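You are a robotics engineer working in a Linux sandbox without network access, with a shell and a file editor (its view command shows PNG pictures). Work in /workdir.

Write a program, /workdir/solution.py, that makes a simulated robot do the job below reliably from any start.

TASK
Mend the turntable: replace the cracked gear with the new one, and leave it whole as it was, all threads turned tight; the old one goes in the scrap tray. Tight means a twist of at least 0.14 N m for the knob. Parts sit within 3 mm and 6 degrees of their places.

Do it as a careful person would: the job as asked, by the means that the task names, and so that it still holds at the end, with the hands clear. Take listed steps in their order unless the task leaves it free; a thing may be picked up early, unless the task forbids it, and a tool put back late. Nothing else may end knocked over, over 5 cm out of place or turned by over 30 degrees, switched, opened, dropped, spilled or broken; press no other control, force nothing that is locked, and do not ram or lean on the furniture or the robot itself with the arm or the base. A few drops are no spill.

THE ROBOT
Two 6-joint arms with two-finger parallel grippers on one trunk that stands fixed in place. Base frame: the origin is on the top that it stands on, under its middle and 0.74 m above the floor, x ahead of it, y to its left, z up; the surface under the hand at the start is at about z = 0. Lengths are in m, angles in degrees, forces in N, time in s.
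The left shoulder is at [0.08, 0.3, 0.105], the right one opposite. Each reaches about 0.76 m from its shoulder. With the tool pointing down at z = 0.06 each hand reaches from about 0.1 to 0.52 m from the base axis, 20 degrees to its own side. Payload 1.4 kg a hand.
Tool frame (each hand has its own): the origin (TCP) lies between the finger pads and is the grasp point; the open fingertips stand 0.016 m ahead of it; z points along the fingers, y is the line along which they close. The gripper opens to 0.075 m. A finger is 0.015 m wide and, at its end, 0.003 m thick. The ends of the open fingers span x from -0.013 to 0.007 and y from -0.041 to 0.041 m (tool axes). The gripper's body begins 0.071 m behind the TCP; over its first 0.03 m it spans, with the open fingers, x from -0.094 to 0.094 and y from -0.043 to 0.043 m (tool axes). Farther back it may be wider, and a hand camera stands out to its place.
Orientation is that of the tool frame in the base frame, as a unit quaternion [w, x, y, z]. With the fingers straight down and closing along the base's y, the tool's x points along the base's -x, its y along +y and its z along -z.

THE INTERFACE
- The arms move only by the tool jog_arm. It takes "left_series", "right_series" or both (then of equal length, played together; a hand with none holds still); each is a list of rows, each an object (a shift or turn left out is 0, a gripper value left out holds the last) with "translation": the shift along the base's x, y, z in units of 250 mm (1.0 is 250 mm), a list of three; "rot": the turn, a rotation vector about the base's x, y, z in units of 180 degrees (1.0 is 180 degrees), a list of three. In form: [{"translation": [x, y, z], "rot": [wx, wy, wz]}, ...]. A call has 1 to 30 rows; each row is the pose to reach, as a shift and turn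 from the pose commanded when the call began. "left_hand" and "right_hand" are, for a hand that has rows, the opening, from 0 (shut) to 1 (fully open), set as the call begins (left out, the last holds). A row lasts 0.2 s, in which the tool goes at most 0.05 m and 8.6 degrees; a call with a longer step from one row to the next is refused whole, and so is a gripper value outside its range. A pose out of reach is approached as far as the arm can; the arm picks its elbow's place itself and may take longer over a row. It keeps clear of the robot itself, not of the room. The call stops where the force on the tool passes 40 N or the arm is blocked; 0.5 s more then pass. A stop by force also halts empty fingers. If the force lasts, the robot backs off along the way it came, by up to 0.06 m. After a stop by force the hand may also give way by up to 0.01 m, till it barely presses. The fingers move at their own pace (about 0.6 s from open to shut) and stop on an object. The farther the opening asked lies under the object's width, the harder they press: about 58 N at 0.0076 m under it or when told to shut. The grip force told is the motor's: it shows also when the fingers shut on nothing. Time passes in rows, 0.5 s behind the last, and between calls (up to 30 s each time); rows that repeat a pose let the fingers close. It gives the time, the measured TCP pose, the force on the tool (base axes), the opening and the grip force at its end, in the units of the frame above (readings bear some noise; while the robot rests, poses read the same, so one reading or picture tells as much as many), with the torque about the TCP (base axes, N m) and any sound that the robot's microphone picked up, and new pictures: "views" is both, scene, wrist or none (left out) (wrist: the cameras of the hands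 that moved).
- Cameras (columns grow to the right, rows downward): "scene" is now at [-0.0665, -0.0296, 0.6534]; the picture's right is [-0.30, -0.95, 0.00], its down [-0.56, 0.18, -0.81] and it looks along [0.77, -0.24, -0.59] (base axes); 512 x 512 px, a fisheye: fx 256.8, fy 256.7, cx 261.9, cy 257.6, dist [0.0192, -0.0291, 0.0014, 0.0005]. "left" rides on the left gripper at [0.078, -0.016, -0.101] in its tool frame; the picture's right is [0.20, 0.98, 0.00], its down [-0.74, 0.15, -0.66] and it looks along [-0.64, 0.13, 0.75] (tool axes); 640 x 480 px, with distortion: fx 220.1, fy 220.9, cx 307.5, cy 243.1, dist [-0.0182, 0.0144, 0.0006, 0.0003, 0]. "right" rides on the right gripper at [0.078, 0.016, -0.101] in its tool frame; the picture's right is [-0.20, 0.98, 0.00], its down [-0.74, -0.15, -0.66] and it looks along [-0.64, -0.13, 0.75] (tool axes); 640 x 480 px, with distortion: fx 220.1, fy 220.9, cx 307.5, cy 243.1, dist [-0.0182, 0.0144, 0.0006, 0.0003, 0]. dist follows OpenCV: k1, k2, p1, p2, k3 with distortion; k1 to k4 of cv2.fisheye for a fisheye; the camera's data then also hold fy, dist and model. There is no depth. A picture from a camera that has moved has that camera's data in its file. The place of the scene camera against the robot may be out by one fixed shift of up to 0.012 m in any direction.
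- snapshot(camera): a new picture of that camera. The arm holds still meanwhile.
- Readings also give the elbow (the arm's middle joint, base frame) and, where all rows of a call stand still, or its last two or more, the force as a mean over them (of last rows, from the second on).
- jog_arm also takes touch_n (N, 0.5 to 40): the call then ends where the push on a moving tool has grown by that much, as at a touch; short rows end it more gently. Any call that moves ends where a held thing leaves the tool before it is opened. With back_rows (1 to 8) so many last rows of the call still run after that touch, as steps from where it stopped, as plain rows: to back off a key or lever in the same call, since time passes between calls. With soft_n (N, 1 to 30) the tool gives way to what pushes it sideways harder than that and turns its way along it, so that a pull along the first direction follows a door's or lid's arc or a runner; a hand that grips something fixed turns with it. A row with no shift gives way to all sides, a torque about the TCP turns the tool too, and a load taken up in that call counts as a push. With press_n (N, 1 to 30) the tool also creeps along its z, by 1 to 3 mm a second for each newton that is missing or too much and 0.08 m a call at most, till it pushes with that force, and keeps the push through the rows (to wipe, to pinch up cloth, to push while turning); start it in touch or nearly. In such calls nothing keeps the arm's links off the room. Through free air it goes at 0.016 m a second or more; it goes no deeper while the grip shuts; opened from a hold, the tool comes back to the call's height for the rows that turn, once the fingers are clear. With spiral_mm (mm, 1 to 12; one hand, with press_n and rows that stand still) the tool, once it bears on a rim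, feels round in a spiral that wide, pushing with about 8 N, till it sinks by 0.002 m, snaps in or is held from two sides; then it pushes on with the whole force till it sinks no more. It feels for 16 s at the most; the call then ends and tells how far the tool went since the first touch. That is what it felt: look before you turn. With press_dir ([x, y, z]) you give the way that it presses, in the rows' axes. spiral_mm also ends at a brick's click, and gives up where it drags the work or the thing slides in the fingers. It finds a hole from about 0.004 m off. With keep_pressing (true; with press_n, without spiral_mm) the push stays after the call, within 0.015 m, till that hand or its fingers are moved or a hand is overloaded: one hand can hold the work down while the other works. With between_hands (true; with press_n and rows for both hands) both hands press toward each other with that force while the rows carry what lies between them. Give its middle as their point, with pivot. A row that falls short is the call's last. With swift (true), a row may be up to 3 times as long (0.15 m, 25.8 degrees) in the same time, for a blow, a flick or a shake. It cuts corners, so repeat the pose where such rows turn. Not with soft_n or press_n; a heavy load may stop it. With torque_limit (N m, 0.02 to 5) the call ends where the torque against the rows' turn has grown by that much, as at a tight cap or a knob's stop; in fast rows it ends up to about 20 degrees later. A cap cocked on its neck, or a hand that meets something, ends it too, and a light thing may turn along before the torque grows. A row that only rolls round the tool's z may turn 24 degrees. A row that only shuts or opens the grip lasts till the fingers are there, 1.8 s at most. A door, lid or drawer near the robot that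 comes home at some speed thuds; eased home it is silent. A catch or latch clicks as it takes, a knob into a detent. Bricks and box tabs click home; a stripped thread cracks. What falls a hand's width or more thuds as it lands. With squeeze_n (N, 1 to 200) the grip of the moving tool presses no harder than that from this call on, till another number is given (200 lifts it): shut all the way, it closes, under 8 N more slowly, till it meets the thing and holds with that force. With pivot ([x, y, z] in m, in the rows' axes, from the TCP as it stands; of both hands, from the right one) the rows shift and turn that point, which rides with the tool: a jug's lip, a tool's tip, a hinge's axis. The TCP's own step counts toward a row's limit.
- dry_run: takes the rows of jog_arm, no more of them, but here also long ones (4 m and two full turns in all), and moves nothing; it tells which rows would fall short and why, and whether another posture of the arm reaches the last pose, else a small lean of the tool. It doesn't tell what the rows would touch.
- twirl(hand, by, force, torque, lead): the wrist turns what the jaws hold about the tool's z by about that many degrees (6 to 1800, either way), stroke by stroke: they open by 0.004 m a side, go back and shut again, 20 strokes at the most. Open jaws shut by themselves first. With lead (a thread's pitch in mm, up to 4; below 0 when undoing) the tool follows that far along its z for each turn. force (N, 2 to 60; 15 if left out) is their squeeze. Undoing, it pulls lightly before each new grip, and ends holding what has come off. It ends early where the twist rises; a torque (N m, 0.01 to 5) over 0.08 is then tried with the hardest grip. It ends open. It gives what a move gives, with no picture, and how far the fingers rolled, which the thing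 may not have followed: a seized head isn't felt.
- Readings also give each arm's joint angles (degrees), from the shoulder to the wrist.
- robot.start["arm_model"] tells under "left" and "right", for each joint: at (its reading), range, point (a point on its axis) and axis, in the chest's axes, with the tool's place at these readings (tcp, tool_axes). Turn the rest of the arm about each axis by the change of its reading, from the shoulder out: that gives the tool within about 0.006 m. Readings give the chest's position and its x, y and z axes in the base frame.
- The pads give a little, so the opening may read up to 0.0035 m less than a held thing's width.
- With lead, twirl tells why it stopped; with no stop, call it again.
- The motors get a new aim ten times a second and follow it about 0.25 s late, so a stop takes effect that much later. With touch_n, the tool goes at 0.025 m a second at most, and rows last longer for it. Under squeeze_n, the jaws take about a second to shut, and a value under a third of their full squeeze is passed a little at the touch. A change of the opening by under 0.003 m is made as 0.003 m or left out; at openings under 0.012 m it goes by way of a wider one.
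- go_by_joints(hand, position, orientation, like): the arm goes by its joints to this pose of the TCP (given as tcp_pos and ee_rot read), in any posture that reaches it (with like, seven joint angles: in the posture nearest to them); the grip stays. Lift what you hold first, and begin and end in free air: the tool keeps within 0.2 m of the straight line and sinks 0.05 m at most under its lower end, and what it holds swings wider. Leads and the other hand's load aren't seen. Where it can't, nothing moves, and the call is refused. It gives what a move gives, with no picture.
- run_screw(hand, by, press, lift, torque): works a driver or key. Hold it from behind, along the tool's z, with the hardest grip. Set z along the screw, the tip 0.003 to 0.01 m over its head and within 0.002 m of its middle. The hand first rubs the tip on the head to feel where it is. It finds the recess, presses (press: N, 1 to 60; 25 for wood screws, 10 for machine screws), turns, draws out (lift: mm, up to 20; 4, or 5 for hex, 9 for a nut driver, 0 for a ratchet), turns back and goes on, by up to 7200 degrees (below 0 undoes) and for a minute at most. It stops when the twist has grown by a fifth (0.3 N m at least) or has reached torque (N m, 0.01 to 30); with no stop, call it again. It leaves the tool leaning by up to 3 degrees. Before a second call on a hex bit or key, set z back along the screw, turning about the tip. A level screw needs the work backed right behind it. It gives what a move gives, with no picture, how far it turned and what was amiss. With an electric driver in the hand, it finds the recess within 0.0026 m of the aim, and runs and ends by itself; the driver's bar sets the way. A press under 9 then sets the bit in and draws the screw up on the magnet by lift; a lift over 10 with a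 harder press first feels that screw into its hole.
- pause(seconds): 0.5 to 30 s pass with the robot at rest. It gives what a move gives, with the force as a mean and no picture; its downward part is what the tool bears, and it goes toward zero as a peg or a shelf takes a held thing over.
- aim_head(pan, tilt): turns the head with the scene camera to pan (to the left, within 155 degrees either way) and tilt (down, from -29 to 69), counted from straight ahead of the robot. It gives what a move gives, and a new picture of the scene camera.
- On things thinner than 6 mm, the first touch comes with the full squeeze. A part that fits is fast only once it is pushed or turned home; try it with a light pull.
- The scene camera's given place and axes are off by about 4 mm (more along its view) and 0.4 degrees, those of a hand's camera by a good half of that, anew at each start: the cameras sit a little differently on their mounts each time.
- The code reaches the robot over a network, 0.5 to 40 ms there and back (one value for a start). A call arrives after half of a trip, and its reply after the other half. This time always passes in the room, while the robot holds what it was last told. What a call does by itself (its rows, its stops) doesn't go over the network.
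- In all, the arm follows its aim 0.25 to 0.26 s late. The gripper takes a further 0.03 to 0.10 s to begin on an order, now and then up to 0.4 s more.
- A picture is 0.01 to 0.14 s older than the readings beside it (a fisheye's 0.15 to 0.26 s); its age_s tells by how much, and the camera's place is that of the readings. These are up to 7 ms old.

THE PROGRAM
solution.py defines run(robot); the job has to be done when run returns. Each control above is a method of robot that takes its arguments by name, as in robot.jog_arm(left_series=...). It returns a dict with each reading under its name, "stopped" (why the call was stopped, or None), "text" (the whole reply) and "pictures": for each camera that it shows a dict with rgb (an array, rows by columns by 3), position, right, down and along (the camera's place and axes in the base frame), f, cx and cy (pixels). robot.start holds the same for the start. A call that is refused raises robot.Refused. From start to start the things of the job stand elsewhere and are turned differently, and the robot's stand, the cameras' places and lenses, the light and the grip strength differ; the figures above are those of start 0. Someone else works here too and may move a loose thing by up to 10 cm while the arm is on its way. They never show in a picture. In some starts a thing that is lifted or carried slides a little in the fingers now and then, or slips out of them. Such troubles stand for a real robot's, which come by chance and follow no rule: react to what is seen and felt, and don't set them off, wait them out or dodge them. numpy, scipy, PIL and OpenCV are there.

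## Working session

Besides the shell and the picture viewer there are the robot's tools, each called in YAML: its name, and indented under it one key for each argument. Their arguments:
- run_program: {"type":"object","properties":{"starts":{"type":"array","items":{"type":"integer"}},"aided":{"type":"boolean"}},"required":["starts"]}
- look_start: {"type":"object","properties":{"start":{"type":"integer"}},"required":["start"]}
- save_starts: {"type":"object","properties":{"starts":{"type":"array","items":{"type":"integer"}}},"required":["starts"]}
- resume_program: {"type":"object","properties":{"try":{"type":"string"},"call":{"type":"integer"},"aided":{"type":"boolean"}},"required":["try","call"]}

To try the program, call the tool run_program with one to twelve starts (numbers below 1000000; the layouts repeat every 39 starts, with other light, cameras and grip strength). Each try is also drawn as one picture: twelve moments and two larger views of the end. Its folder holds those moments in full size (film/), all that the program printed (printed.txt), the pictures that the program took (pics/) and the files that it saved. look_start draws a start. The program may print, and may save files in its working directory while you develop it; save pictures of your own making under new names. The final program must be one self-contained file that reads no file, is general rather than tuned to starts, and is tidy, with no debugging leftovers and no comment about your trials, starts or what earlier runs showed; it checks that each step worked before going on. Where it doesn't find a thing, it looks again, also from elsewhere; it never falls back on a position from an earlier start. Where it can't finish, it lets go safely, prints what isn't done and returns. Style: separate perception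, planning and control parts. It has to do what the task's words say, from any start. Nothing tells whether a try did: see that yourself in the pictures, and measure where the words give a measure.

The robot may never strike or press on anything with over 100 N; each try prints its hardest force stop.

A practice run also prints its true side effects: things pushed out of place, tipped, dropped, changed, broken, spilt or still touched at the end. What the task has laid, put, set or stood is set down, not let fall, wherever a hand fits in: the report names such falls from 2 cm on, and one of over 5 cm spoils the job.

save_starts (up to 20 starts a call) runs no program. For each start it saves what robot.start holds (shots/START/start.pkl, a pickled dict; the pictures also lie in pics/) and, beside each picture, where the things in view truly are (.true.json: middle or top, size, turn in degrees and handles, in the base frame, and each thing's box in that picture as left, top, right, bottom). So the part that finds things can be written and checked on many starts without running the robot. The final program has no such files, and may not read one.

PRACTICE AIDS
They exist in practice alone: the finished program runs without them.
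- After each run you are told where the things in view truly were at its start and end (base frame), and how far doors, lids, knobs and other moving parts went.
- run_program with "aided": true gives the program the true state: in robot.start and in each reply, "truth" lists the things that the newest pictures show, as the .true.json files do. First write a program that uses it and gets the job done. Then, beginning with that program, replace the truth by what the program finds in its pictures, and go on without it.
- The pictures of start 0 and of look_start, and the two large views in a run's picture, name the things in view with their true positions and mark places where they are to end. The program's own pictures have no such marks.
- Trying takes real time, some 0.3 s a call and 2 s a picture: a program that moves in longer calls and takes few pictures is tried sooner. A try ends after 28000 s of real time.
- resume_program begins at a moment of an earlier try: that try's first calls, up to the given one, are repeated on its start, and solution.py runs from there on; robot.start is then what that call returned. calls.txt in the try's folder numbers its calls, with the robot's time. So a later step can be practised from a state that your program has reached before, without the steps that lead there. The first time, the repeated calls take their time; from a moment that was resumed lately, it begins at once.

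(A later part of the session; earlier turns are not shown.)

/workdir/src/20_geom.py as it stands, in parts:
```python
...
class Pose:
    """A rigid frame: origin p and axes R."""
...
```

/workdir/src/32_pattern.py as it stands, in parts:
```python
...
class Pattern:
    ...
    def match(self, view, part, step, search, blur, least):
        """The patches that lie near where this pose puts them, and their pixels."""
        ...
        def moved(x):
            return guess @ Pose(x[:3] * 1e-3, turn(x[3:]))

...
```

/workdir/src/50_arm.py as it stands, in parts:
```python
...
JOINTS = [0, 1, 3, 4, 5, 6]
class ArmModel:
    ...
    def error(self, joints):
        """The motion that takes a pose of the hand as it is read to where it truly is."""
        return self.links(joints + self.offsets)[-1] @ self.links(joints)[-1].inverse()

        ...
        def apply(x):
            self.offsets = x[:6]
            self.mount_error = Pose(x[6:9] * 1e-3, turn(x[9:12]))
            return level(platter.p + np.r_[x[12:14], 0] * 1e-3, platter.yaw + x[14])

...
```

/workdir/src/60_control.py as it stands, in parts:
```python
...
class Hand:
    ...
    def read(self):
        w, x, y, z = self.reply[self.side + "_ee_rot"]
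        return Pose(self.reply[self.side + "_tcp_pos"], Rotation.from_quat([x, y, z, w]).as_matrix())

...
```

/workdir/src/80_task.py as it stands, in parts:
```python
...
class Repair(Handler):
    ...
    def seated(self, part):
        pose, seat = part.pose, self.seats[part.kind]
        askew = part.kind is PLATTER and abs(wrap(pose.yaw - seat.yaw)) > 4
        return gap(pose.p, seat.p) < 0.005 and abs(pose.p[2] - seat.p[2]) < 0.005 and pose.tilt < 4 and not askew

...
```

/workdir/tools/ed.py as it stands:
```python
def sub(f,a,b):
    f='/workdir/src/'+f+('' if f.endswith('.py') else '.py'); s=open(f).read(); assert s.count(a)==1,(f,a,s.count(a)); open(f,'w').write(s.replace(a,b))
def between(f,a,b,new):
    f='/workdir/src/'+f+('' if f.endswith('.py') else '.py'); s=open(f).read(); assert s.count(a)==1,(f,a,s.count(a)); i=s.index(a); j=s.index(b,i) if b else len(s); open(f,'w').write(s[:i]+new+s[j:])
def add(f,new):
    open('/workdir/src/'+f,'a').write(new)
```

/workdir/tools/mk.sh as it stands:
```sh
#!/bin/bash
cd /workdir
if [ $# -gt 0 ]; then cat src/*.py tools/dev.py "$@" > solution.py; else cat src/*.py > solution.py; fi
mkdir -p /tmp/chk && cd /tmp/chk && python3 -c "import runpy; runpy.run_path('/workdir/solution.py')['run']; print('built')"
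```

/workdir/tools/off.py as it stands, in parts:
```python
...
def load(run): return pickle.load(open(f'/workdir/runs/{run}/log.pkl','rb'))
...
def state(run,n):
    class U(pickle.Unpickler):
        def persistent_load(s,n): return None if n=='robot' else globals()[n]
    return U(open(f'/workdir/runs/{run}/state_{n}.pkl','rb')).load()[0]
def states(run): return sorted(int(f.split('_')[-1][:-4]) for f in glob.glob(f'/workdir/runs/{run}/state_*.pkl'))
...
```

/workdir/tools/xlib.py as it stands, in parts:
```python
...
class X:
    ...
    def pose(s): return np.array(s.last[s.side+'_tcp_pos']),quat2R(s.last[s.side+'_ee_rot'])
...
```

```bash
cd /workdir && grep -v 'dry_run' runs/044_start149/dev.txt | cut -c1-180 | head -44
```

```text
>> STEP fit the new gear 381 248s
>> CHECKPOINT 381 6
  #382 249.2s series=1 hand=1.0 [155.3 72.9 147.4 | -72.8 -0.4 2.3] F [-3.4, 4.1, -3.5] Mz 0.04 w 75.0 0.1
  #409 256.8s series=17 [158.3 288.6 65.5 | 33.1 22.7 1.4] F [-0.3, -0.5, 0.5] Mz -0.08 w 75.0 0.0
> measure new gear True [111.8 275.6 2.9 | -5.7 1.7 -0.2] ([0.119, 0.285, 0.01], -5.0, 0)
  #411 257.9s series=1 hand=1.0 [158.3 288.0 65.3 | 33.1 22.8 1.1] F [-2.7, -2.2, 0.5] Mz -0.05 w 75.0 0.1
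  #443 262.2s series=4 [148.1 258.6 68.6 | 16.2 23.3 1.0] F [1.1, -0.6, -1.7] Mz -0.06 w 75.0 0.1
> measure new gear True [111.5 274.9 4.6 | -6.0 0.7 -0.9] ([0.119, 0.285, 0.01], -5.0, 0)
  #445 263.9s series=4 [125.9 267.5 51.2 | 17.3 24.5 1.2] F [3.6, -1.6, 0.2] Mz 0.07 w 75.0 0.0
> measure new gear True [111.7 276.1 3.1 | -6.0 -0.5 -0.8] ([0.119, 0.285, 0.01], -5.0, 0)
  #447 265.7s series=6 [127.1 271.0 29.1 | 16.4 23.3 1.2] F [-0.4, -0.6, 2.0] Mz 0.07 w 75.0 0.1
  #448 266.9s series=1 hand=0.0 [127.1 271.9 28.9 | 16.3 23.4 1.3] F [-0.9, -1.4, 2.4] Mz 0.02 w 19.3 55.0
  #449 269.5s series=8 touch_n=25 [165.9 258.0 32.5 | 15.1 22.9 1.8] F [-3.8, 1.5, 0.0] Mz -0.1 w 19.3 55.0
  #450 271.9s series=6 touch_n=25 [168.6 258.0 67.6 | 14.9 22.4 1.7] F [-0.5, -0.1, -2.9] Mz 0.02 w 19.3 54.8
> grip new gear True [-6.2 -1.2 29.8 | 24.7 -23.0 -9.9] at [159.8 244.8 42.0 | -4.7 -0.8 0.4] ([0.168, 0.254, 0.049], -4.0, 1)
  #454 277.7s series=23 [208.0 550.9 66.9 | 96.6 21.8 1.3] F [-2.8, -6.5, -1.6] Mz -0.06 w 19.3 55.4
> grip new gear True [-5.5 0.0 30.4 | 24.6 -20.4 -7.9] at [218.0 538.6 42.5 | 76.8 1.5 -1.6] ([0.219, 0.549, 0.048], 78.0, 0)
  #456 278.9s series=3 [206.5 546.6 47.4 | 97.1 22.9 1.7] F [-0.5, -0.7, 1.3] Mz -0.11 w 19.3 54.8
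  #457 280.1s series=3 [208.7 548.2 42.3 | 97.5 23.0 1.4] F [-0.7, -1.6, 1.5] Mz -0.05 w 19.3 55.0
  #458 282.1s series=10 touch_n=9 [210.1 543.4 28.4 | 97.7 24.6 1.1] F [-1.3, -2.9, -1.5] Mz 0.05 w 19.3 55.1 stopped in row 8: TOUCH; aim on line
  #459 283.1s series=1 hand=0.507 [210.0 543.4 28.5 | 97.8 24.5 1.0] F [0.2, 1.4, -0.4] Mz 0.03 w 38.2 0.1
  #460 284.5s series=4 [210.3 545.8 65.6 | 97.7 24.0 1.0] F [1.6, 2.8, -2.1] Mz 0.02 w 38.2 0.0
> measure new gear True [219.4 531.8 5.0 | 78.6 0.4 0.7] ([0.222, 0.54, 0.01], 80.0, 0)
  #462 285.4s series=1 hand=0.507 [210.1 545.6 65.9 | 97.8 24.1 0.9] F [0.7, 2.8, -1.4] Mz 0.04 w 38.2 0.1
  #464 288.0s series=9 [211.8 539.4 71.8 | 53.4 -0.5 2.8] F [2.8, 3.6, 1.0] Mz 0.1 w 38.2 0.0
> measure new gear True [219.8 533.2 4.4 | 78.0 -0.9 0.1] ([0.222, 0.54, 0.01], 80.0, 0)
  #466 289.4s series=3 [213.1 542.3 48.4 | 53.0 -1.0 2.8] F [-1.0, -0.6, 2.1] Mz 0.06 w 38.2 0.1
> measure new gear True [220.0 533.2 2.8 | 78.0 -1.1 0.1] ([0.222, 0.54, 0.01], 80.0, 0)
  #468 291.3s series=6 [213.5 543.4 28.8 | 52.4 -0.5 2.9] F [-0.6, -0.9, 2.8] Mz 0.05 w 38.2 0.1
  #469 292.2s series=1 hand=0.0 [213.5 543.1 28.5 | 52.4 -0.6 3.0] F [1.5, 2.6, 5.2] Mz 0.01 w 19.5 55.0
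  #470 294.7s series=7 touch_n=25 [214.6 543.9 67.5 | 52.4 -1.0 3.0] F [0.3, -0.3, -2.5] Mz 0.02 w 19.5 54.8
  #472 297.7s series=11 [275.0 403.7 138.5 | 21.2 -0.0 2.6] F [0.3, -0.3, -1.0] Mz 0.01 w 19.3 54.8
> grip new gear True [0.6 -0.9 29.4 | -21.9 -0.4 0.3] at [274.8 390.6 110.5 | 46.0 0.3 -0.4] ([0.28, 0.401, 0.119], 48.0, 0)
  #474 299.5s series=6 [271.8 402.7 128.2 | 22.1 0.5 3.3] F [3.8, 2.2, 1.2] Mz -0.06 w 19.3 54.8
  #475 301.3s series=6 [273.6 404.0 127.2 | 22.5 -0.1 3.4] F [2.9, 2.0, 1.0] Mz -0.05 w 19.3 54.9
  #476 305.1s series=16 touch_n=12 [272.5 403.2 75.5 | 22.6 -0.2 3.2] F [-4.2, -2.6, -0.9] Mz 0.03 w 19.3 54.7 stopped in row 16: TOUCH; aim on line
  #477 306.0s series=1 hand=0.507 [272.5 403.1 75.6 | 22.6 -0.3 3.2] F [-0.7, -0.5, -1.0] Mz 0.0 w 38.4 0.0
  #478 307.4s series=4 [274.4 404.1 121.1 | 22.7 -0.4 3.2] F [0.1, -0.1, -2.8] Mz -0.01 w 38.4 0.0
> measure new gear True [270.7 389.6 50.8 | 46.3 0.2 -0.4] ([0.277, 0.4, 0.056], 48.0, 0)
> knob [277.3 560.2 2.1 | 49.9 0.1 0.1] platt [97.8 523.1 3.4 | 70.4 -0.5 0.7] crack [324.7 198.5 2.5 | -84.5 -2.3 0.5] new g [270.7 389.6 50.8 | 46.3 0.2 -0.4] tray [324.0 201.1 0
>> STEP fit the platter 479 307s
>> CHECKPOINT 479 7
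  #480 308.5s series=1 hand=0.747 [273.4 403.9 122.0 | 22.8 -0.3 3.2] F [1.5, 1.2, -2.8] Mz 0.03 w 56.4 0.0
  #482 311.8s series=12 [85.5 527.4 66.2 | 91.8 -0.5 3.4] F [0.5, 2.6, 1.0] Mz -0.08 w 56.4 0.0
```

```bash
cd /workdir && cat > /tmp/a.py <<'E'
import glob,re,numpy as np
np.set_printoptions(precision=1,suppress=True,linewidth=200)
rows=[]
def P(l): return np.array([float(x) for x in re.search(r'\[([-\d.]+) ([-\d.]+) ([-\d.]+) \| ([-\d.]+) ([-\d.]+) ([-\d.]+)\]',l).groups()])
for f in sorted(glob.glob('/workdir/runs/02[678]_*/dev.txt')+glob.glob('/workdir/runs/039_*/dev.txt')):
    step=None; old=[]; new=None; pl=None; hous=None; plz=None
    for l in open(f):
        if l.startswith('>> STEP'): step=re.sub(r' \d.*','',l[8:]).strip()
        if l.startswith('> knob') and hous is None: hous=P(l[l.index('housing'):])
        if l.startswith('> measure cracked gear True') and step=='grip the cracked gear': old.append(P(l))
        if l.startswith('> measure new gear True'): new=P(l)
        if l.startswith('> measure platter True'): pl=P(l)
    if len(old)>1 and new is not None and new[2]>30 and pl[2]>50: rows.append([old[-2][2]-46,old[-1][2]-46,new[2]-46,new[2]-old[-2][2],np.hypot(*(new-hous)[:2]),np.hypot(*new[4:]),pl[2]-66,np.hypot(*(pl-hous)[:2]),np.hypot(*pl[4:])])
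a=np.array(rows); print(len(a)); print('old far, old near, new, new-oldfar, new xy, new tilt, plat z, xy, tilt')
for p in (0,5,50,95,100): print(np.percentile(a,p,axis=0))
print(a.std(0))
E
python3 /tmp/a.py; grep -E '^> measure (cracked|platter)' runs/039_start149/dev.txt | cut -c1-120
```

```text
45
old far, old near, new, new-oldfar, new xy, new tilt, plat z, xy, tilt
[0.6 0.  1.2 0.1 1.  0.  0.2 0.8 0. ]
[0.7 0.1 1.2 0.3 1.2 0.2 0.3 1.  0. ]
[1.5 0.9 2.5 0.9 2.  0.4 0.6 1.6 0.1]
[3.2 2.1 4.2 1.8 2.9 0.8 0.9 2.3 0.2]
[3.7 2.6 4.4 1.9 3.1 0.9 1.  2.6 0.3]
[0.8 0.7 0.9 0.4 0.5 0.2 0.2 0.4 0.1]
> measure platter True [272.7 390.7 66.5 | -1.4 0.1 0.0] ([0.277, 0.4, 0.077], -90.0, 0)
> measure platter True [273.4 391.2 66.5 | -1.3 -0.1 0.1] ([0.277, 0.4, 0.077], -90.0, 0)
> measure platter True [97.8 523.1 3.4 | 70.4 -0.5 0.7] ([0.101, 0.528, 0.011], -18.0, 0)
> measure cracked gear True [272.9 389.2 48.7 | 5.6 -0.1 -0.3] ([0.277, 0.4, 0.056], -90.0, 0)
> measure cracked gear True [273.5 390.0 47.0 | 5.8 0.5 0.5] ([0.277, 0.4, 0.056], -90.0, 0)
> measure cracked gear True [324.7 198.5 2.5 | -84.5 -2.3 0.5] ([0.329, 0.211, 0.014], 180.0, 0)
```

```bash
cd /workdir && cat > /tmp/a.py <<'E'
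exec(open('/workdir/tools/off.py').read())
import warnings; warnings.simplefilter('ignore')
out={'new gear':[],'platter':[],'knob':[]}
for d in sorted(glob.glob('/workdir/runs/028_*')+glob.glob('/workdir/runs/039_*')+glob.glob('/workdir/runs/027_*')):
    run=os.path.basename(d); job=state(run,states(run)[0]); m=job.hand.model; L=load(run); side=job.hand.side
    grip=None
    for l in open(d+'/dev.txt'):
        g=re.match(r'> grip (new gear|platter|knob) \w+ (\[.*?\])',l)
        if g:
            a=[float(x) for x in re.findall(r'-?[\d.]+',g.group(2))]; grip=(g.group(1),np.array(a[:3])*1e-3)
        t=re.match(r'  #(\d+) .*touch_n=(12|14|8) .*TOUCH',l)
        if t:
            r=L[int(t.group(1))][2]; w,x,y,z=r[side+'_ee_rot']; q=np.array(r[side+'_joint angles'])[JOINTS]
            T=m.error(q)@Pose(r[side+'_tcp_pos'],Rotation.from_quat([x,y,z,w]).as_matrix())
            out[grip[0]].append(round((T.apply(grip[1])[2]-{'new gear':.046,'platter':.066,'knob':.088}[grip[0]])*1e3,1))
for k,v in out.items(): print(k,*sorted(v))
E
python3 /tmp/a.py
```

```text
new gear 0.1 0.4 0.6 0.7 0.7 0.7 0.8 0.8 0.8 0.9 0.9 1.0 1.0 1.0 1.0 1.1 1.2 1.2 1.2 1.3 1.3 1.3 1.4 1.5 1.5 1.6 1.6 1.6 1.8 2.0 2.0 2.8 41.2 41.3 41.5 41.8 42.0 42.0 42.2 42.6 43.3
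platter -0.5 -0.2 -0.2 -0.2 -0.2 -0.2 -0.1 -0.1 -0.0 -0.0 -0.0 -0.0 0.0 -0.0 0.0 0.0 0.1 0.1 0.1 0.1 0.2 0.2 0.3 0.3 0.3 0.3 0.3 0.4 0.4 0.4 0.5 0.6 0.8 1.0 21.3 21.4 21.5 21.5 21.5 21.5 21.6 21.6 21.7 21.7 21.7 21.7 21.8 21.8 21.8 22.1 22.1 22.4
knob 6.0 6.0 6.1 6.1 6.3 6.3 6.4 6.4 6.5 6.5 6.8 6.9 6.9 6.9 7.0 7.1 7.2 7.2 7.2 7.4 7.5 7.5 7.6 7.6 7.9 7.9 7.9 8.0 8.0 8.0 8.1 8.2 8.2 8.3 8.4 8.5 8.5 8.6 8.8 8.8 8.9 8.9 9.1 9.1 9.1 9.1 9.2 9.2 9.3 9.3 9.3 9.3 9.3 9.4 9.4 9.5 9.5 9.5 9.6 9.7 9.9 10.0
```

```bash
cd /workdir && python3 - <<'E'
exec(open('tools/ed.py').read())
sub('80_task','abs(pose.p[2] - seat.p[2]) < 0.005','abs(pose.p[2] - seat.p[2]) < 0.007')
E
python3 tools/lint.py; tools/mk.sh tools/x6.py; rm -rf bak/src5; cp -r src bak/src5; df -h /workdir | tail -1; du -sh runs
```

```text
undefined set() set()
unused [] []
long [] lines 1601
built
/dev/vda        252G   17G   66G  20% /
15G	runs
```

run_program:
  starts: [149,151,152,153,154,155,156,157,158,159,160,161]
  aided: true

```text
start 149: the program ran to its end; ended at 387 s after 303 calls; force stops 0; side effects: none; picture: runs/045_start149/film.png
truly, at the start (base frame, m): new gear middle [0.141, 0.238, 0.01], turned 2.0 degrees; marker platter middle [0.277, 0.4, 0.077], turned -90.0 degrees; knob middle [0.277, 0.4, 0.098], turned -90.0 degrees; scrap tray top [0.329, 0.214, 0.004], turned -88.0 degrees; slotted cover middle [0.392, -0.28, 0.004], turned -88.0 degrees; scrap tray middle [0.329, 0.214, 0.014], turned -88.0 degrees; leaflet middle [0.596, -0.28, 0.133], turned -90.0 degrees; gripper finger middle [0.377, -0.115, 0.043], turned -100.0 degrees; toothed rack middle [0.302, -0.484, 0.017], turned 95.0 degrees; servo middle [0.215, -0.12, 0.025], turned -78.0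 degrees; leaflet middle [0.484, 0.512, 0.133], turned -90.0 degrees; rubber pad middle [0.367, -0.035, 0.012], turned -75.0 degrees; toothed rack middle [0.282, -0.076, 0.017], turned -85.0 degrees; pinion middle [0.217, -0.04, 0.009], turned 0.0 degrees
truly, at the end (base frame, m): marker platter middle [0.277, 0.4, 0.077], turned -90.0 degrees; knob middle [0.277, 0.4, 0.098], turned 63.0 degrees; cracked gear middle [0.33, 0.209, 0.014], turned -149.0 degrees; scrap tray top [0.329, 0.214, 0.004], turned -88.0 degrees; slotted cover middle [0.392, -0.28, 0.004], turned -88.0 degrees; scrap tray middle [0.329, 0.214, 0.014], turned -88.0 degrees; leaflet middle [0.596, -0.28, 0.133], turned -90.0 degrees; gripper finger middle [0.377, -0.115, 0.043], turned -100.0 degrees; toothed rack middle [0.302, -0.484, 0.017], turned 95.0 degrees; leaflet middle [0.484, 0.512, 0.133], turned -90.0 degrees; servo middle [0.215, -0.12, 0.025], turned -78.0 degrees; rubber pad middle [0.367, -0.035, 0.012], turned -75.0 degrees; toothed rack middle [0.282, -0.076, 0.017], turned -85.0 degrees; pinion middle [0.217, -0.04, 0.009], turned 0.0 degrees
The turntable is mended.

start 151: the program ran to its end; ended at 389 s after 281 calls; force stops 0; side effects: none; picture: runs/045_start151/film.png
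truly, at the start (base frame, m): new gear middle [0.371, -0.388, 0.01], turned -127.0 degrees; marker platter middle [0.267, -0.158, 0.077], turned -45.0 degrees; knob middle [0.267, -0.158, 0.098], turned -45.0 degrees; scrap tray top [0.475, -0.267, 0.004], turned -42.0 degrees; scrap tray middle [0.475, -0.267, 0.014], turned -42.0 degrees; pinion middle [0.535, -0.511, 0.009], turned 45.0 degrees; rubber pad middle [0.638, -0.402, 0.012], turned -30.0 degrees; leaflet middle [0.501, 0.031, 0.133], turned -55.0 degrees; servo middle [0.591, -0.569, 0.025], turned -33.0 degrees; gripper finger middle [0.701, -0.451, 0.043], turned -55.0 degrees
truly, at the end (base frame, m): marker platter middle [0.267, -0.158, 0.077], turned -45.0 degrees; knob middle [0.267, -0.158, 0.098], turned 110.0 degrees; cracked gear middle [0.479, -0.26, 0.014], turned -72.0 degrees; scrap tray top [0.475, -0.267, 0.004], turned -42.0 degrees; scrap tray middle [0.475, -0.267, 0.014], turned -42.0 degrees; pinion middle [0.535, -0.511, 0.009], turned 45.0 degrees; leaflet middle [0.501, 0.031, 0.133], turned -55.0 degrees; rubber pad middle [0.638, -0.402, 0.012], turned -30.0 degrees; servo middle [0.591, -0.569, 0.025], turned -33.0 degrees
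The turntable is mended.

start 152: the program ran to its end; ended at 420 s after 302 calls; force stops 0; side effects: none; picture: runs/045_start152/film.png
truly, at the start (base frame, m): new gear middle [0.222, -0.351, 0.01], turned 29.0 degrees; marker platter middle [0.267, -0.158, 0.077], turned -45.0 degrees; knob middle [0.267, -0.158, 0.098], turned -45.0 degrees; scrap tray top [0.463, -0.312, 0.004], turned -78.0 degrees; scrap tray middle [0.463, -0.312, 0.014], turned -78.0 degrees; pinion middle [0.535, -0.511, 0.009], turned 45.0 degrees; rubber pad middle [0.638, -0.402, 0.012], turned -30.0 degrees; toothed rack middle [0.606, -0.491, 0.017], turned -40.0 degrees; leaflet middle [0.581, -0.021, 0.133], turned -38.0 degrees; servo middle [0.591, -0.569, 0.025], turned -33.0 degrees; gripper finger middle [0.701, -0.451, 0.043], turned -55.0 degrees
truly, at the end (base frame, m): marker platter middle [0.266, -0.158, 0.077], turned -45.0 degrees; knob middle [0.267, -0.158, 0.098], turned 81.0 degrees; cracked gear middle [0.459, -0.31, 0.014], turned -80.0 degrees; scrap tray top [0.463, -0.312, 0.004], turned -78.0 degrees; scrap tray middle [0.463, -0.312, 0.014], turned -78.0 degrees; leaflet middle [0.581, -0.021, 0.133], turned -38.0 degrees; rubber pad middle [0.638, -0.402, 0.012], turned -30.0 degrees; servo middle [0.591, -0.569, 0.025], turned -33.0 degrees
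Trouble at 'fit the platter': the platter slipped out of the fingers.
The turntable is mended.

start 153: the program ran to its end; ended at 416 s after 295 calls; force stops 0; side effects: none; picture: runs/045_start153/film.png
truly, at the start (base frame, m): new gear middle [0.177, -0.136, 0.01], turned 7.0 degrees; marker platter middle [0.277, -0.1, 0.077], turned -90.0 degrees; knob middle [0.277, -0.1, 0.098], turned -90.0 degrees; scrap tray top [0.253, -0.297, 0.004], turned -91.0 degrees; scrap tray middle [0.253, -0.297, 0.014], turned -91.0 degrees; leaflet middle [0.598, -0.17, 0.133], turned -92.0 degrees; rubber pad middle [0.367, -0.535, 0.012], turned -75.0 degrees; toothed rack middle [0.282, -0.576, 0.017], turned -85.0 degrees; pinion middle [0.217, -0.54, 0.009], turned 0.0 degrees; gripper finger middle [0.377, -0.615, 0.043], turned -100.0 degrees; servo middle [0.215, -0.62, 0.025], turned -78.0 degrees
truly, at the end (base frame, m): idler wheel middle [0.277, -0.136, 0.047], turned -90.0 degrees; marker platter middle [0.277, -0.1, 0.077], turned -91.0 degrees; knob middle [0.277, -0.1, 0.098], turned -30.0 degrees; cracked gear middle [0.255, -0.3, 0.014], turned -133.0 degrees; scrap tray top [0.253, -0.297, 0.004], turned -91.0 degrees; scrap tray middle [0.253, -0.297, 0.014], turned -91.0 degrees; rubber pad middle [0.367, -0.535, 0.012], turned -75.0 degrees; pinion middle [0.217, -0.54, 0.009], turned 0.0 degrees; toothed rack middle [0.282, -0.576, 0.017], turned -85.0 degrees; leaflet middle [0.598, -0.17, 0.133], turned -92.0 degrees; gripper finger middle [0.377, -0.615, 0.043], turned -100.0 degrees; servo middle [0.215, -0.62, 0.025], turned -78.0 degrees
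The turntable is mended.

start 154: the program ran to its end; ended at 404 s after 287 calls; force stops 0; side effects: none; picture: runs/045_start154/film.png
truly, at the start (base frame, m): new gear middle [0.32, -0.358, 0.01], turned 69.0 degrees; marker platter middle [0.267, -0.158, 0.077], turned -45.0 degrees; knob middle [0.267, -0.158, 0.098], turned -45.0 degrees; scrap tray top [0.476, -0.185, 0.004], turned -39.0 degrees; scrap tray middle [0.476, -0.185, 0.014], turned -39.0 degrees; pinion middle [0.535, -0.511, 0.009], turned 45.0 degrees; rubber pad middle [0.638, -0.402, 0.012], turned -30.0 degrees; leaflet middle [0.481, 0.088, 0.133], turned -50.0 degrees; servo middle [0.591, -0.569, 0.025], turned -33.0 degrees; gripper finger middle [0.701, -0.451, 0.043], turned -55.0 degrees
truly, at the end (base frame, m): marker platter middle [0.267, -0.158, 0.077], turned -45.0 degrees; knob middle [0.267, -0.158, 0.098], turned 99.0 degrees; cracked gear middle [0.485, -0.186, 0.014], turned -62.0 degrees; scrap tray top [0.476, -0.185, 0.004], turned -39.0 degrees; scrap tray middle [0.476, -0.185, 0.014], turned -39.0 degrees; leaflet middle [0.481, 0.088, 0.133], turned -50.0 degrees; pinion middle [0.535, -0.511, 0.009], turned 45.0 degrees; rubber pad middle [0.638, -0.402, 0.012], turned -30.0 degrees; servo middle [0.591, -0.569, 0.025], turned -33.0 degrees
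The turntable is mended.

start 155: the program ran to its end; ended at 428 s after 316 calls; force stops 0; side effects: none; picture: runs/045_start155/film.png
truly, at the start (base frame, m): new gear middle [0.182, -0.219, 0.01], turned 130.0 degrees; marker platter middle [0.277, -0.1, 0.077], turned -90.0 degrees; knob middle [0.277, -0.1, 0.098], turned -90.0 degrees; scrap tray top [0.33, -0.279, 0.004], turned -67.0 degrees; scrap tray middle [0.33, -0.279, 0.014], turned -67.0 degrees; leaflet middle [0.57, -0.165, 0.133], turned -99.0 degrees; rubber pad middle [0.367, -0.535, 0.012], turned -75.0 degrees; toothed rack middle [0.282, -0.576, 0.017], turned -85.0 degrees; pinion middle [0.217, -0.54, 0.009], turned 0.0 degrees; gripper finger middle [0.377, -0.615, 0.043], turned -100.0 degrees; servo middle [0.215, -0.62, 0.025], turned -78.0 degrees
truly, at the end (base frame, m): idler wheel middle [0.277, -0.136, 0.047], turned -89.0 degrees; marker platter middle [0.277, -0.1, 0.077], turned -90.0 degrees; knob middle [0.277, -0.1, 0.098], turned 39.0 degrees; cracked gear middle [0.332, -0.28, 0.014], turned -162.0 degrees; scrap tray top [0.33, -0.279, 0.004], turned -67.0 degrees; scrap tray middle [0.33, -0.279, 0.014], turned -67.0 degrees; rubber pad middle [0.367, -0.535, 0.012], turned -75.0 degrees; pinion middle [0.217, -0.54, 0.009], turned 0.0 degrees; toothed rack middle [0.282, -0.576, 0.017], turned -85.0 degrees; leaflet middle [0.57, -0.165, 0.133], turned -99.0 degrees; gripper finger middle [0.377, -0.615, 0.043], turned -100.0 degrees; servo middle [0.215, -0.62, 0.025], turned -78.0 degrees
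The turntable is mended.

start 156: the program ran to its end; ended at 381 s after 278 calls; force stops 0; side effects: none; picture: runs/045_start156/film.png
truly, at the start (base frame, m): new gear middle [0.26, -0.348, 0.01], turned -39.0 degrees; marker platter middle [0.277, -0.1, 0.077], turned -90.0 degrees; knob middle [0.277, -0.1, 0.098], turned -90.0 degrees; scrap tray top [0.406, -0.295, 0.004], turned -112.0 degrees; scrap tray middle [0.406, -0.295, 0.014], turned -112.0 degrees; rubber pad middle [0.367, -0.535, 0.012], turned -75.0 degrees; leaflet middle [0.517, 0.008, 0.133], turned -95.0 degrees; toothed rack middle [0.282, -0.576, 0.017], turned -85.0 degrees; pinion middle [0.217, -0.54, 0.009], turned 0.0 degrees; gripper finger middle [0.377, -0.615, 0.043], turned -100.0 degrees; servo middle [0.215, -0.62, 0.025], turned -78.0 degrees
truly, at the end (base frame, m): idler wheel middle [0.277, -0.136, 0.047], turned -90.0 degrees; marker platter middle [0.277, -0.1, 0.077], turned -90.0 degrees; knob middle [0.277, -0.1, 0.098], turned 28.0 degrees; cracked gear middle [0.409, -0.295, 0.014], turned -146.0 degrees; scrap tray top [0.406, -0.295, 0.004], turned -112.0 degrees; scrap tray middle [0.406, -0.295, 0.014], turned -112.0 degrees; rubber pad middle [0.367, -0.535, 0.012], turned -75.0 degrees; pinion middle [0.217, -0.54, 0.009], turned 0.0 degrees; toothed rack middle [0.282, -0.576, 0.017], turned -85.0 degrees; leaflet middle [0.517, 0.008, 0.133], turned -95.0 degrees; gripper finger middle [0.377, -0.615, 0.043], turned -100.0 degrees; servo middle [0.215, -0.62, 0.025], turned -78.0 degrees
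The turntable is mended.

start 157: the program ran to its end; ended at 389 s after 294 calls; force stops 0; side effects: none; picture: runs/045_start157/film.png
truly, at the start (base frame, m): new gear middle [0.146, -0.233, 0.01], turned -109.0 degrees; marker platter middle [0.277, -0.1, 0.077], turned -90.0 degrees; knob middle [0.277, -0.1, 0.098], turned -90.0 degrees; scrap tray top [0.368, -0.288, 0.004], turned -109.0 degrees; scrap tray middle [0.368, -0.288, 0.014], turned -109.0 degrees; leaflet middle [0.566, -0.125, 0.133], turned -95.0 degrees; rubber pad middle [0.367, -0.535, 0.012], turned -75.0 degrees; toothed rack middle [0.282, -0.576, 0.017], turned -85.0 degrees; pinion middle [0.217, -0.54, 0.009], turned 0.0 degrees; gripper finger middle [0.377, -0.615, 0.043], turned -100.0 degrees; servo middle [0.215, -0.62, 0.025], turned -78.0 degrees
truly, at the end (base frame, m): idler wheel middle [0.277, -0.136, 0.047], turned -90.0 degrees; marker platter middle [0.277, -0.1, 0.077], turned -90.0 degrees; knob middle [0.277, -0.1, 0.098], turned 6.0 degrees; cracked gear middle [0.366, -0.286, 0.014], turned -128.0 degrees; scrap tray top [0.368, -0.288, 0.004], turned -109.0 degrees; scrap tray middle [0.368, -0.288, 0.014], turned -109.0 degrees; rubber pad middle [0.367, -0.535, 0.012], turned -75.0 degrees; pinion middle [0.217, -0.54, 0.009], turned 0.0 degrees; toothed rack middle [0.282, -0.576, 0.017], turned -85.0 degrees; leaflet middle [0.566, -0.125, 0.133], turned -95.0 degrees; gripper finger middle [0.377, -0.615, 0.043], turned -100.0 degrees; servo middle [0.215, -0.62, 0.025], turned -78.0 degrees
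The turntable is mended.

start 158: the program ran to its end; ended at 398 s after 284 calls; force stops 0; side effects: none; picture: runs/045_start158/film.png
truly, at the start (base frame, m): new gear middle [0.225, -0.348, 0.01], turned 72.0 degrees; marker platter middle [0.267, -0.158, 0.077], turned -45.0 degrees; knob middle [0.267, -0.158, 0.098], turned -45.0 degrees; scrap tray top [0.422, -0.306, 0.004], turned -62.0 degrees; scrap tray middle [0.422, -0.306, 0.014], turned -62.0 degrees; leaflet middle [0.485, -0.057, 0.133], turned -47.0 degrees; pinion middle [0.535, -0.511, 0.009], turned 45.0 degrees; rubber pad middle [0.638, -0.402, 0.012], turned -30.0 degrees; toothed rack middle [0.606, -0.491, 0.017], turned -40.0 degrees; servo middle [0.591, -0.569, 0.025], turned -33.0 degrees; gripper finger middle [0.701, -0.451, 0.043], turned -55.0 degrees
truly, at the end (base frame, m): marker platter middle [0.266, -0.158, 0.077], turned -46.0 degrees; knob middle [0.267, -0.158, 0.098], turned 76.0 degrees; cracked gear middle [0.426, -0.306, 0.014], turned -65.0 degrees; scrap tray top [0.422, -0.306, 0.004], turned -62.0 degrees; scrap tray middle [0.422, -0.306, 0.014], turned -62.0 degrees; leaflet middle [0.485, -0.057, 0.133], turned -47.0 degrees; pinion middle [0.535, -0.511, 0.009], turned 45.0 degrees; rubber pad middle [0.638, -0.402, 0.012], turned -30.0 degrees; servo middle [0.591, -0.569, 0.025], turned -33.0 degrees
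The turntable is mended.

start 159: the program ran to its end; ended at 383 s after 281 calls; force stops 0; side effects: none; picture: runs/045_start159/film.png
truly, at the start (base frame, m): new gear middle [0.258, -0.307, 0.01], turned -74.0 degrees; marker platter middle [0.277, -0.1, 0.077], turned -90.0 degrees; knob middle [0.277, -0.1, 0.098], turned -90.0 degrees; scrap tray top [0.371, -0.312, 0.004], turned -87.0 degrees; scrap tray middle [0.371, -0.312, 0.014], turned -87.0 degrees; leaflet middle [0.567, -0.188, 0.133], turned -83.0 degrees; rubber pad middle [0.367, -0.535, 0.012], turned -75.0 degrees; toothed rack middle [0.282, -0.576, 0.017], turned -85.0 degrees; pinion middle [0.217, -0.54, 0.009], turned 0.0 degrees; gripper finger middle [0.377, -0.615, 0.043], turned -100.0 degrees; servo middle [0.215, -0.62, 0.025], turned -78.0 degrees
truly, at the end (base frame, m): idler wheel middle [0.277, -0.136, 0.047], turned -90.0 degrees; marker platter middle [0.277, -0.1, 0.077], turned -90.0 degrees; knob middle [0.277, -0.1, 0.098], turned 43.0 degrees; cracked gear middle [0.373, -0.314, 0.014], turned -151.0 degrees; scrap tray top [0.371, -0.312, 0.004], turned -87.0 degrees; scrap tray middle [0.371, -0.312, 0.014], turned -87.0 degrees; rubber pad middle [0.367, -0.535, 0.012], turned -75.0 degrees; leaflet middle [0.567, -0.188, 0.133], turned -83.0 degrees; pinion middle [0.217, -0.54, 0.009], turned 0.0 degrees; toothed rack middle [0.282, -0.576, 0.017], turned -85.0 degrees; gripper finger middle [0.377, -0.615, 0.043], turned -100.0 degrees; servo middle [0.215, -0.62, 0.025], turned -78.0 degrees
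The turntable is mended.

start 160: the program ran to its end; ended at 400 s after 282 calls; force stops 0; side effects: none; picture: runs/045_start160/film.png
truly, at the start (base frame, m): new gear middle [0.369, -0.099, 0.01], turned -174.0 degrees; marker platter middle [0.227, -0.1, 0.077], turned -90.0 degrees; knob middle [0.227, -0.1, 0.098], turned -90.0 degrees; scrap tray top [0.309, -0.319, 0.004], turned -71.0 degrees; scrap tray middle [0.309, -0.319, 0.014], turned -71.0 degrees; leaflet middle [0.537, -0.207, 0.133], turned -87.0 degrees; rubber pad middle [0.317, -0.535, 0.012], turned -75.0 degrees; gripper finger middle [0.327, -0.615, 0.043], turned -100.0 degrees; toothed rack middle [0.232, -0.576, 0.017], turned -85.0 degrees; pinion middle [0.167, -0.54, 0.009], turned 0.0 degrees; servo middle [0.165, -0.62, 0.025], turned -78.0 degrees
truly, at the end (base frame, m): idler wheel middle [0.227, -0.136, 0.047], turned -90.0 degrees; marker platter middle [0.227, -0.1, 0.077], turned -90.0 degrees; knob middle [0.227, -0.1, 0.098], turned 56.0 degrees; cracked gear middle [0.312, -0.319, 0.014], turned -146.0 degrees; scrap tray top [0.309, -0.319, 0.004], turned -71.0 degrees; scrap tray middle [0.309, -0.319, 0.014], turned -71.0 degrees; leaflet middle [0.537, -0.207, 0.133], turned -87.0 degrees; rubber pad middle [0.317, -0.535, 0.012], turned -75.0 degrees; toothed rack middle [0.232, -0.576, 0.017], turned -85.0 degrees; pinion middle [0.167, -0.54, 0.009], turned 0.0 degrees; gripper finger middle [0.327, -0.615, 0.043], turned -100.0 degrees; servo middle [0.165, -0.62, 0.025], turned -78.0 degrees
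The turntable is mended.

start 161: the program ran to its end; ended at 484 s after 333 calls; force stops 0; side effects: none; picture: runs/045_start161/film.png
truly, at the start (base frame, m): new gear middle [0.303, -0.28, 0.01], turned 138.0 degrees; marker platter middle [0.277, -0.1, 0.077], turned -90.0 degrees; knob middle [0.277, -0.1, 0.098], turned -90.0 degrees; scrap tray top [0.436, -0.301, 0.004], turned -67.0 degrees; scrap tray middle [0.436, -0.301, 0.014], turned -67.0 degrees; rubber pad middle [0.367, -0.535, 0.012], turned -75.0 degrees; leaflet middle [0.518, 0.003, 0.133], turned -91.0 degrees; toothed rack middle [0.282, -0.576, 0.017], turned -85.0 degrees; pinion middle [0.217, -0.54, 0.009], turned 0.0 degrees; gripper finger middle [0.377, -0.615, 0.043], turned -100.0 degrees; servo middle [0.215, -0.62, 0.025], turned -78.0 degrees
truly, at the end (base frame, m): idler wheel middle [0.277, -0.136, 0.047], turned -91.0 degrees; marker platter middle [0.277, -0.1, 0.077], turned -91.0 degrees; knob middle [0.277, -0.1, 0.098], turned 64.0 degrees; cracked gear middle [0.438, -0.304, 0.014], turned -132.0 degrees; scrap tray top [0.436, -0.301, 0.004], turned -67.0 degrees; scrap tray middle [0.436, -0.301, 0.014], turned -67.0 degrees; rubber pad middle [0.367, -0.535, 0.012], turned -75.0 degrees; pinion middle [0.217, -0.54, 0.009], turned 0.0 degrees; toothed rack middle [0.282, -0.576, 0.017], turned -85.0 degrees; leaflet middle [0.518, 0.003, 0.133], turned -91.0 degrees; gripper finger middle [0.377, -0.615, 0.043], turned -100.0 degrees; servo middle [0.215, -0.62, 0.025], turned -78.0 degrees
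The turntable is mended.
```

```bash
cd /workdir && cat > tools/near.py <<'E'
import glob,re,sys,numpy as np
for d in sorted(glob.glob(f'/workdir/runs/{sys.argv[1]}_*')):
    step=None; c={}; moved=[]; last={}; fmax=0
    for l in open(d+'/dev.txt'):
        if l.startswith('>> STEP'): step=l.split()[2:]; step=(step[0]+' '+step[-3]) 
        k=None
        if re.search(r'touch_n=(12|8) ',l): k='low'
        if re.search(r'touch_n=14 ',l): k='coax'
        if re.match(r'> (measure|grip) .* False',l): k='unseen'
        if 'out of reach' in l and 'dry_run' not in l: k='short'
        if re.search(r'touch_n=9 ',l): k='down'
        if k: c[step,k]=c.get((step,k),0)+1
        m=re.search(r' F \[(.*?)\]',l)
        if m: fmax=max(fmax,np.linalg.norm([float(x) for x in m.group(1).split(',')]))
        m=re.match(r'> (measure|grip) (.*?) (True|False) .*\(\[(.*?)\]',l)
        if m:
            p=np.array([float(x) for x in m.group(4).split(',')])
            if m.group(1)=='measure' and m.group(2) in last and last[m.group(2)][2]<0.02 and p[2]<0.02 and np.linalg.norm(p-last[m.group(2)])>0.01: moved.append(m.group(2))
            last[m.group(2)]=p
    odd=[f'{s}:{k}={n}' for (s,k),n in c.items() if n>{'low':2,'down':1}.get(k,0)]
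    print(d[14:],'Fmax %.0f'%fmax,*odd,*['moved '+m for m in moved],*[l.strip()[11:70] for l in open(d+'/dev.txt') if 'SETBACK' in l][:3])
E
python3 tools/near.py 045;python3 tools/near.py 039; grep -A70 '>> STEP screw' runs/045_start161/dev.txt | grep -v dry_run | cut -c1-150 | sed -n 8,52p
```

```text
045_start149 Fmax 22 put aside:down=2
045_start151 Fmax 18 put aside:down=2
045_start152 Fmax 24 put aside:down=2 screw tight:short=1 193 the platter slipped out of the fingers
045_start153 Fmax 20 put aside:down=2 fit platter:coax=1
045_start154 Fmax 26 put aside:down=2 put tray:unseen=1
045_start155 Fmax 24 put aside:down=2 fit platter:coax=1 screw tight:low=3
045_start156 Fmax 25 put aside:down=2 fit platter:coax=1
045_start157 Fmax 24 put aside:down=2 fit gear:coax=1
045_start158 Fmax 22 put aside:down=2 put tray:unseen=1 fit platter:coax=1
045_start159 Fmax 20 put aside:down=2 fit platter:coax=1
045_start160 Fmax 22 put aside:down=2 fit gear:coax=1
045_start161 Fmax 21 put aside:down=2 fit platter:coax=1 screw tight:low=7
039_start101 Fmax 21 put aside:down=2 fit gear:coax=1 fit platter:coax=1
039_start140 Fmax 22 put aside:down=2 fit platter:coax=1
039_start141 Fmax 21 put aside:down=2 fit platter:coax=1
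039_start142 Fmax 20 put aside:down=2 fit gear:coax=1
039_start143 Fmax 22 put aside:down=2 fit platter:coax=1 moved platter
039_start144 Fmax 21 put aside:down=2 fit gear:coax=1 screw tight:short=1
039_start145 Fmax 21 put aside:down=2 fit platter:coax=1
039_start146 Fmax 22 put aside:down=2 put tray:unseen=1
039_start147 Fmax 24 put aside:down=2
039_start148 Fmax 23 put aside:down=2 fit platter:coax=1
039_start149 Fmax 21 put aside:down=2 379 the new gear was not found at rest within reach 555 the new gear was not found at rest within reach 731 the new gear was not found at rest within reach
039_start150 Fmax 20 put aside:down=2 put tray:unseen=1 fit gear:coax=1 fit platter:coax=1
  #211 272.7s series=6 [191.0 41.7 25.5 | 69.2 0.7 -0.5] F [-2.2, -4.5, 0.2] Mz -0.03 w 44.8 0.1
  #212 274.4s series=6 [192.9 40.9 25.0 | 69.8 0.4 -0.4] F [0.4, 2.5, 1.1] Mz 0.0 w 44.8 0.0
  #213 276.2s series=6 [192.1 40.2 25.3 | 69.9 0.6 -0.5] F [1.1, 0.6, 2.0] Mz 0.01 w 44.8 0.1
  #214 277.6s series=1 hand=0.0 [192.6 40.2 25.4 | 69.8 0.6 -0.5] F [-3.0, -5.8, -1.3] Mz -0.03 w 28.0 60.1
  #215 280.1s series=7 touch_n=25 [193.6 40.9 62.0 | 69.8 0.7 -0.5] F [0.3, 1.4, -3.0] Mz 0.02 w 28.0 60.3
  #217 283.2s series=12 [280.4 -100.1 135.5 | 131.3 0.3 0.5] F [3.3, 4.4, 1.7] Mz -0.03 w 28.0 59.8
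> grip knob True [-0.7 0.8 23.1 | 0.4 0.2 0.1] at [279.2 -98.1 113.8 | 130.8 0.0 -0.3] ([0.276, -0.095, 0.122], 64.0, 1)
  #219 285.0s series=6 [277.1 -104.6 120.9 | 133.1 0.6 1.4] F [3.0, 4.5, 2.0] Mz -0.03 w 28.0 59.7
  #220 286.8s series=6 [279.9 -103.9 121.2 | 132.7 0.2 0.8] F [1.5, 2.2, 1.4] Mz -0.03 w 28.0 60.2
  #221 288.5s series=6 [279.1 -102.2 120.5 | 133.0 0.2 0.5] F [1.4, 2.0, 2.3] Mz 0.01 w 28.0 60.4
  #222 289.7s series=4 touch_n=8 [279.7 -103.4 118.6 | 132.9 0.5 0.2] F [-4.2, -3.8, -3.4] Mz 0.0 w 28.0 59.7 stopped in row 3: TOUCH; aim on line
  #223 292.5s series=11 swift=True [273.0 -100.2 117.2 | -46.2 -0.0 -1.0] F [2.5, 2.2, 3.6] Mz 0.02 w 28.0 60.0
  #224 293.4s series=2 [276.7 -99.8 120.4 | -47.0 -0.6 -0.5] F [0.2, -0.5, -2.8] Mz 0.06 w 28.0 59.9
  #225 294.4s series=2 [276.5 -100.0 122.8 | -47.0 -0.6 -0.6] F [-1.2, 0.5, -3.6] Mz 0.02 w 28.0 59.9
  #226 295.5s series=3 [276.5 -99.9 127.1 | -47.0 -0.6 -0.5] F [-1.9, 0.1, -2.1] Mz 0.02 w 28.0 60.2
  #227 298.3s series=11 swift=True [279.8 -101.7 128.0 | 131.2 0.1 1.0] F [1.6, 2.2, 0.3] Mz -0.03 w 28.0 60.0
  #228 300.0s series=6 [278.7 -102.9 120.5 | 133.3 0.2 1.3] F [3.7, 4.2, 2.7] Mz -0.07 w 28.0 59.9
  #229 301.8s series=6 [279.4 -101.7 121.1 | 133.2 0.1 0.8] F [3.3, 3.3, 1.7] Mz 0.03 w 28.0 60.0
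  #230 303.5s series=6 [279.2 -101.8 119.9 | 133.1 0.2 0.7] F [3.4, 3.9, 1.2] Mz 0.03 w 28.0 60.0
  #231 304.7s series=4 touch_n=8 [279.8 -102.9 118.8 | 133.1 0.5 0.4] F [-4.3, -4.4, -2.1] Mz 0.01 w 28.0 60.3 stopped in row 3: TOUCH; aim on line
  #232 307.5s series=11 swift=True [273.5 -102.8 117.4 | -46.5 -0.2 -1.1] F [3.1, 2.8, 3.6] Mz 0.05 w 28.0 60.1
  #233 308.4s series=2 [276.3 -100.7 120.5 | -47.4 -0.2 -0.5] F [-1.6, -0.8, -3.4] Mz 0.05 w 28.0 60.1
  #234 309.4s series=2 [277.1 -100.2 124.4 | -47.4 -0.5 -0.4] F [-2.6, -2.5, -3.1] Mz 0.04 w 28.0 59.6
  #235 310.5s series=3 [277.2 -101.1 128.1 | -47.5 -0.6 -0.6] F [-3.1, -2.3, -2.7] Mz 0.04 w 28.0 60.6
  #236 313.3s series=11 swift=True [279.6 -104.1 128.8 | 130.8 0.4 0.9] F [4.0, 3.1, 2.4] Mz -0.03 w 28.0 60.2
  #237 315.0s series=6 [281.8 -100.3 122.1 | 133.2 0.1 0.6] F [0.1, 0.2, 2.2] Mz -0.05 w 28.0 59.8
  #238 316.8s series=6 [280.7 -100.4 120.5 | 133.3 0.1 0.7] F [0.1, 0.8, 1.2] Mz 0.04 w 28.0 59.7
  #239 318.5s series=6 [281.0 -100.6 121.0 | 133.2 0.2 0.8] F [1.2, 0.3, 1.4] Mz 0.02 w 28.0 59.8
  #240 319.7s series=4 touch_n=8 [280.8 -101.1 118.8 | 133.3 0.4 0.9] F [-4.2, -3.6, -1.6] Mz 0.02 w 28.0 59.9 stopped in row 3: TOUCH; aim on line
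  #241 322.5s series=11 swift=True [274.4 -100.9 117.4 | -46.8 -0.2 -1.5] F [2.8, 2.6, 3.8] Mz 0.09 w 28.0 59.9
  #242 323.4s series=2 [277.8 -99.1 120.8 | -47.6 -0.4 -0.8] F [-1.1, -0.8, -2.1] Mz 0.06 w 28.0 59.9
  #243 324.4s series=2 [278.5 -98.4 123.9 | -47.6 -0.3 -0.6] F [-1.1, -0.8, -3.3] Mz 0.05 w 28.0 60.2
  #244 325.5s series=3 [278.2 -98.7 127.5 | -47.8 -0.3 -0.7] F [-1.4, -0.2, -2.9] Mz 0.01 w 28.0 60.1
  #245 328.3s series=11 swift=True [281.0 -101.4 128.5 | 130.6 0.5 0.9] F [2.3, 1.6, 1.3] Mz -0.04 w 28.0 59.9
  #246 330.0s series=6 [279.7 -100.1 121.0 | 133.2 0.2 0.9] F [3.0, 1.8, 1.6] Mz -0.05 w 28.0 60.3
  #247 331.8s series=6 [278.4 -100.0 120.7 | 133.3 0.3 0.7] F [2.2, 3.0, 2.2] Mz 0.03 w 28.0 60.1
  #248 333.0s series=4 touch_n=8 [279.0 -100.8 118.9 | 133.3 0.5 0.5] F [-3.3, -3.8, -3.4] Mz 0.02 w 28.0 60.1 stopped in row 3: TOUCH; aim on line
  #249 335.7s series=11 swift=True [273.2 -99.8 117.2 | -46.5 -0.4 -1.5] F [2.9, 2.8, 5.4] Mz 0.06 w 28.0 60.1
  #250 336.7s series=2 [275.1 -98.4 120.1 | -47.3 -0.5 -0.9] F [-1.2, -0.3, -2.7] Mz 0.06 w 28.0 60.3
  #251 337.6s series=2 [275.1 -98.8 122.6 | -47.4 -0.7 -1.0] F [0.7, 0.4, -3.0] Mz 0.05 w 28.0 60.0
  #252 338.8s series=3 [275.0 -98.0 126.2 | -47.4 -0.7 -1.0] F [0.3, 0.6, -2.8] Mz 0.04 w 28.0 60.0
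  #253 341.5s series=11 swift=True [277.9 -100.9 128.3 | 130.8 0.1 0.8] F [3.1, 3.2, 1.4] Mz -0.05 w 28.0 59.8
  #254 343.3s series=6 [277.9 -102.4 120.3 | 133.4 0.1 0.7] F [3.1, 3.4, 1.4] Mz -0.03 w 28.0 59.8
  #255 344.5s series=4 touch_n=8 [277.8 -102.9 118.6 | 133.4 0.3 0.4] F [-3.8, -4.8, -1.5] Mz 0.03 w 28.0 60.0 stopped in row 3: TOUCH; aim on line
  #256 347.4s series=11 swift=True [271.9 -100.6 117.4 | -45.9 -0.3 -1.1] F [3.0, 3.8, 3.2] Mz 0.07 w 28.0 60.3
```

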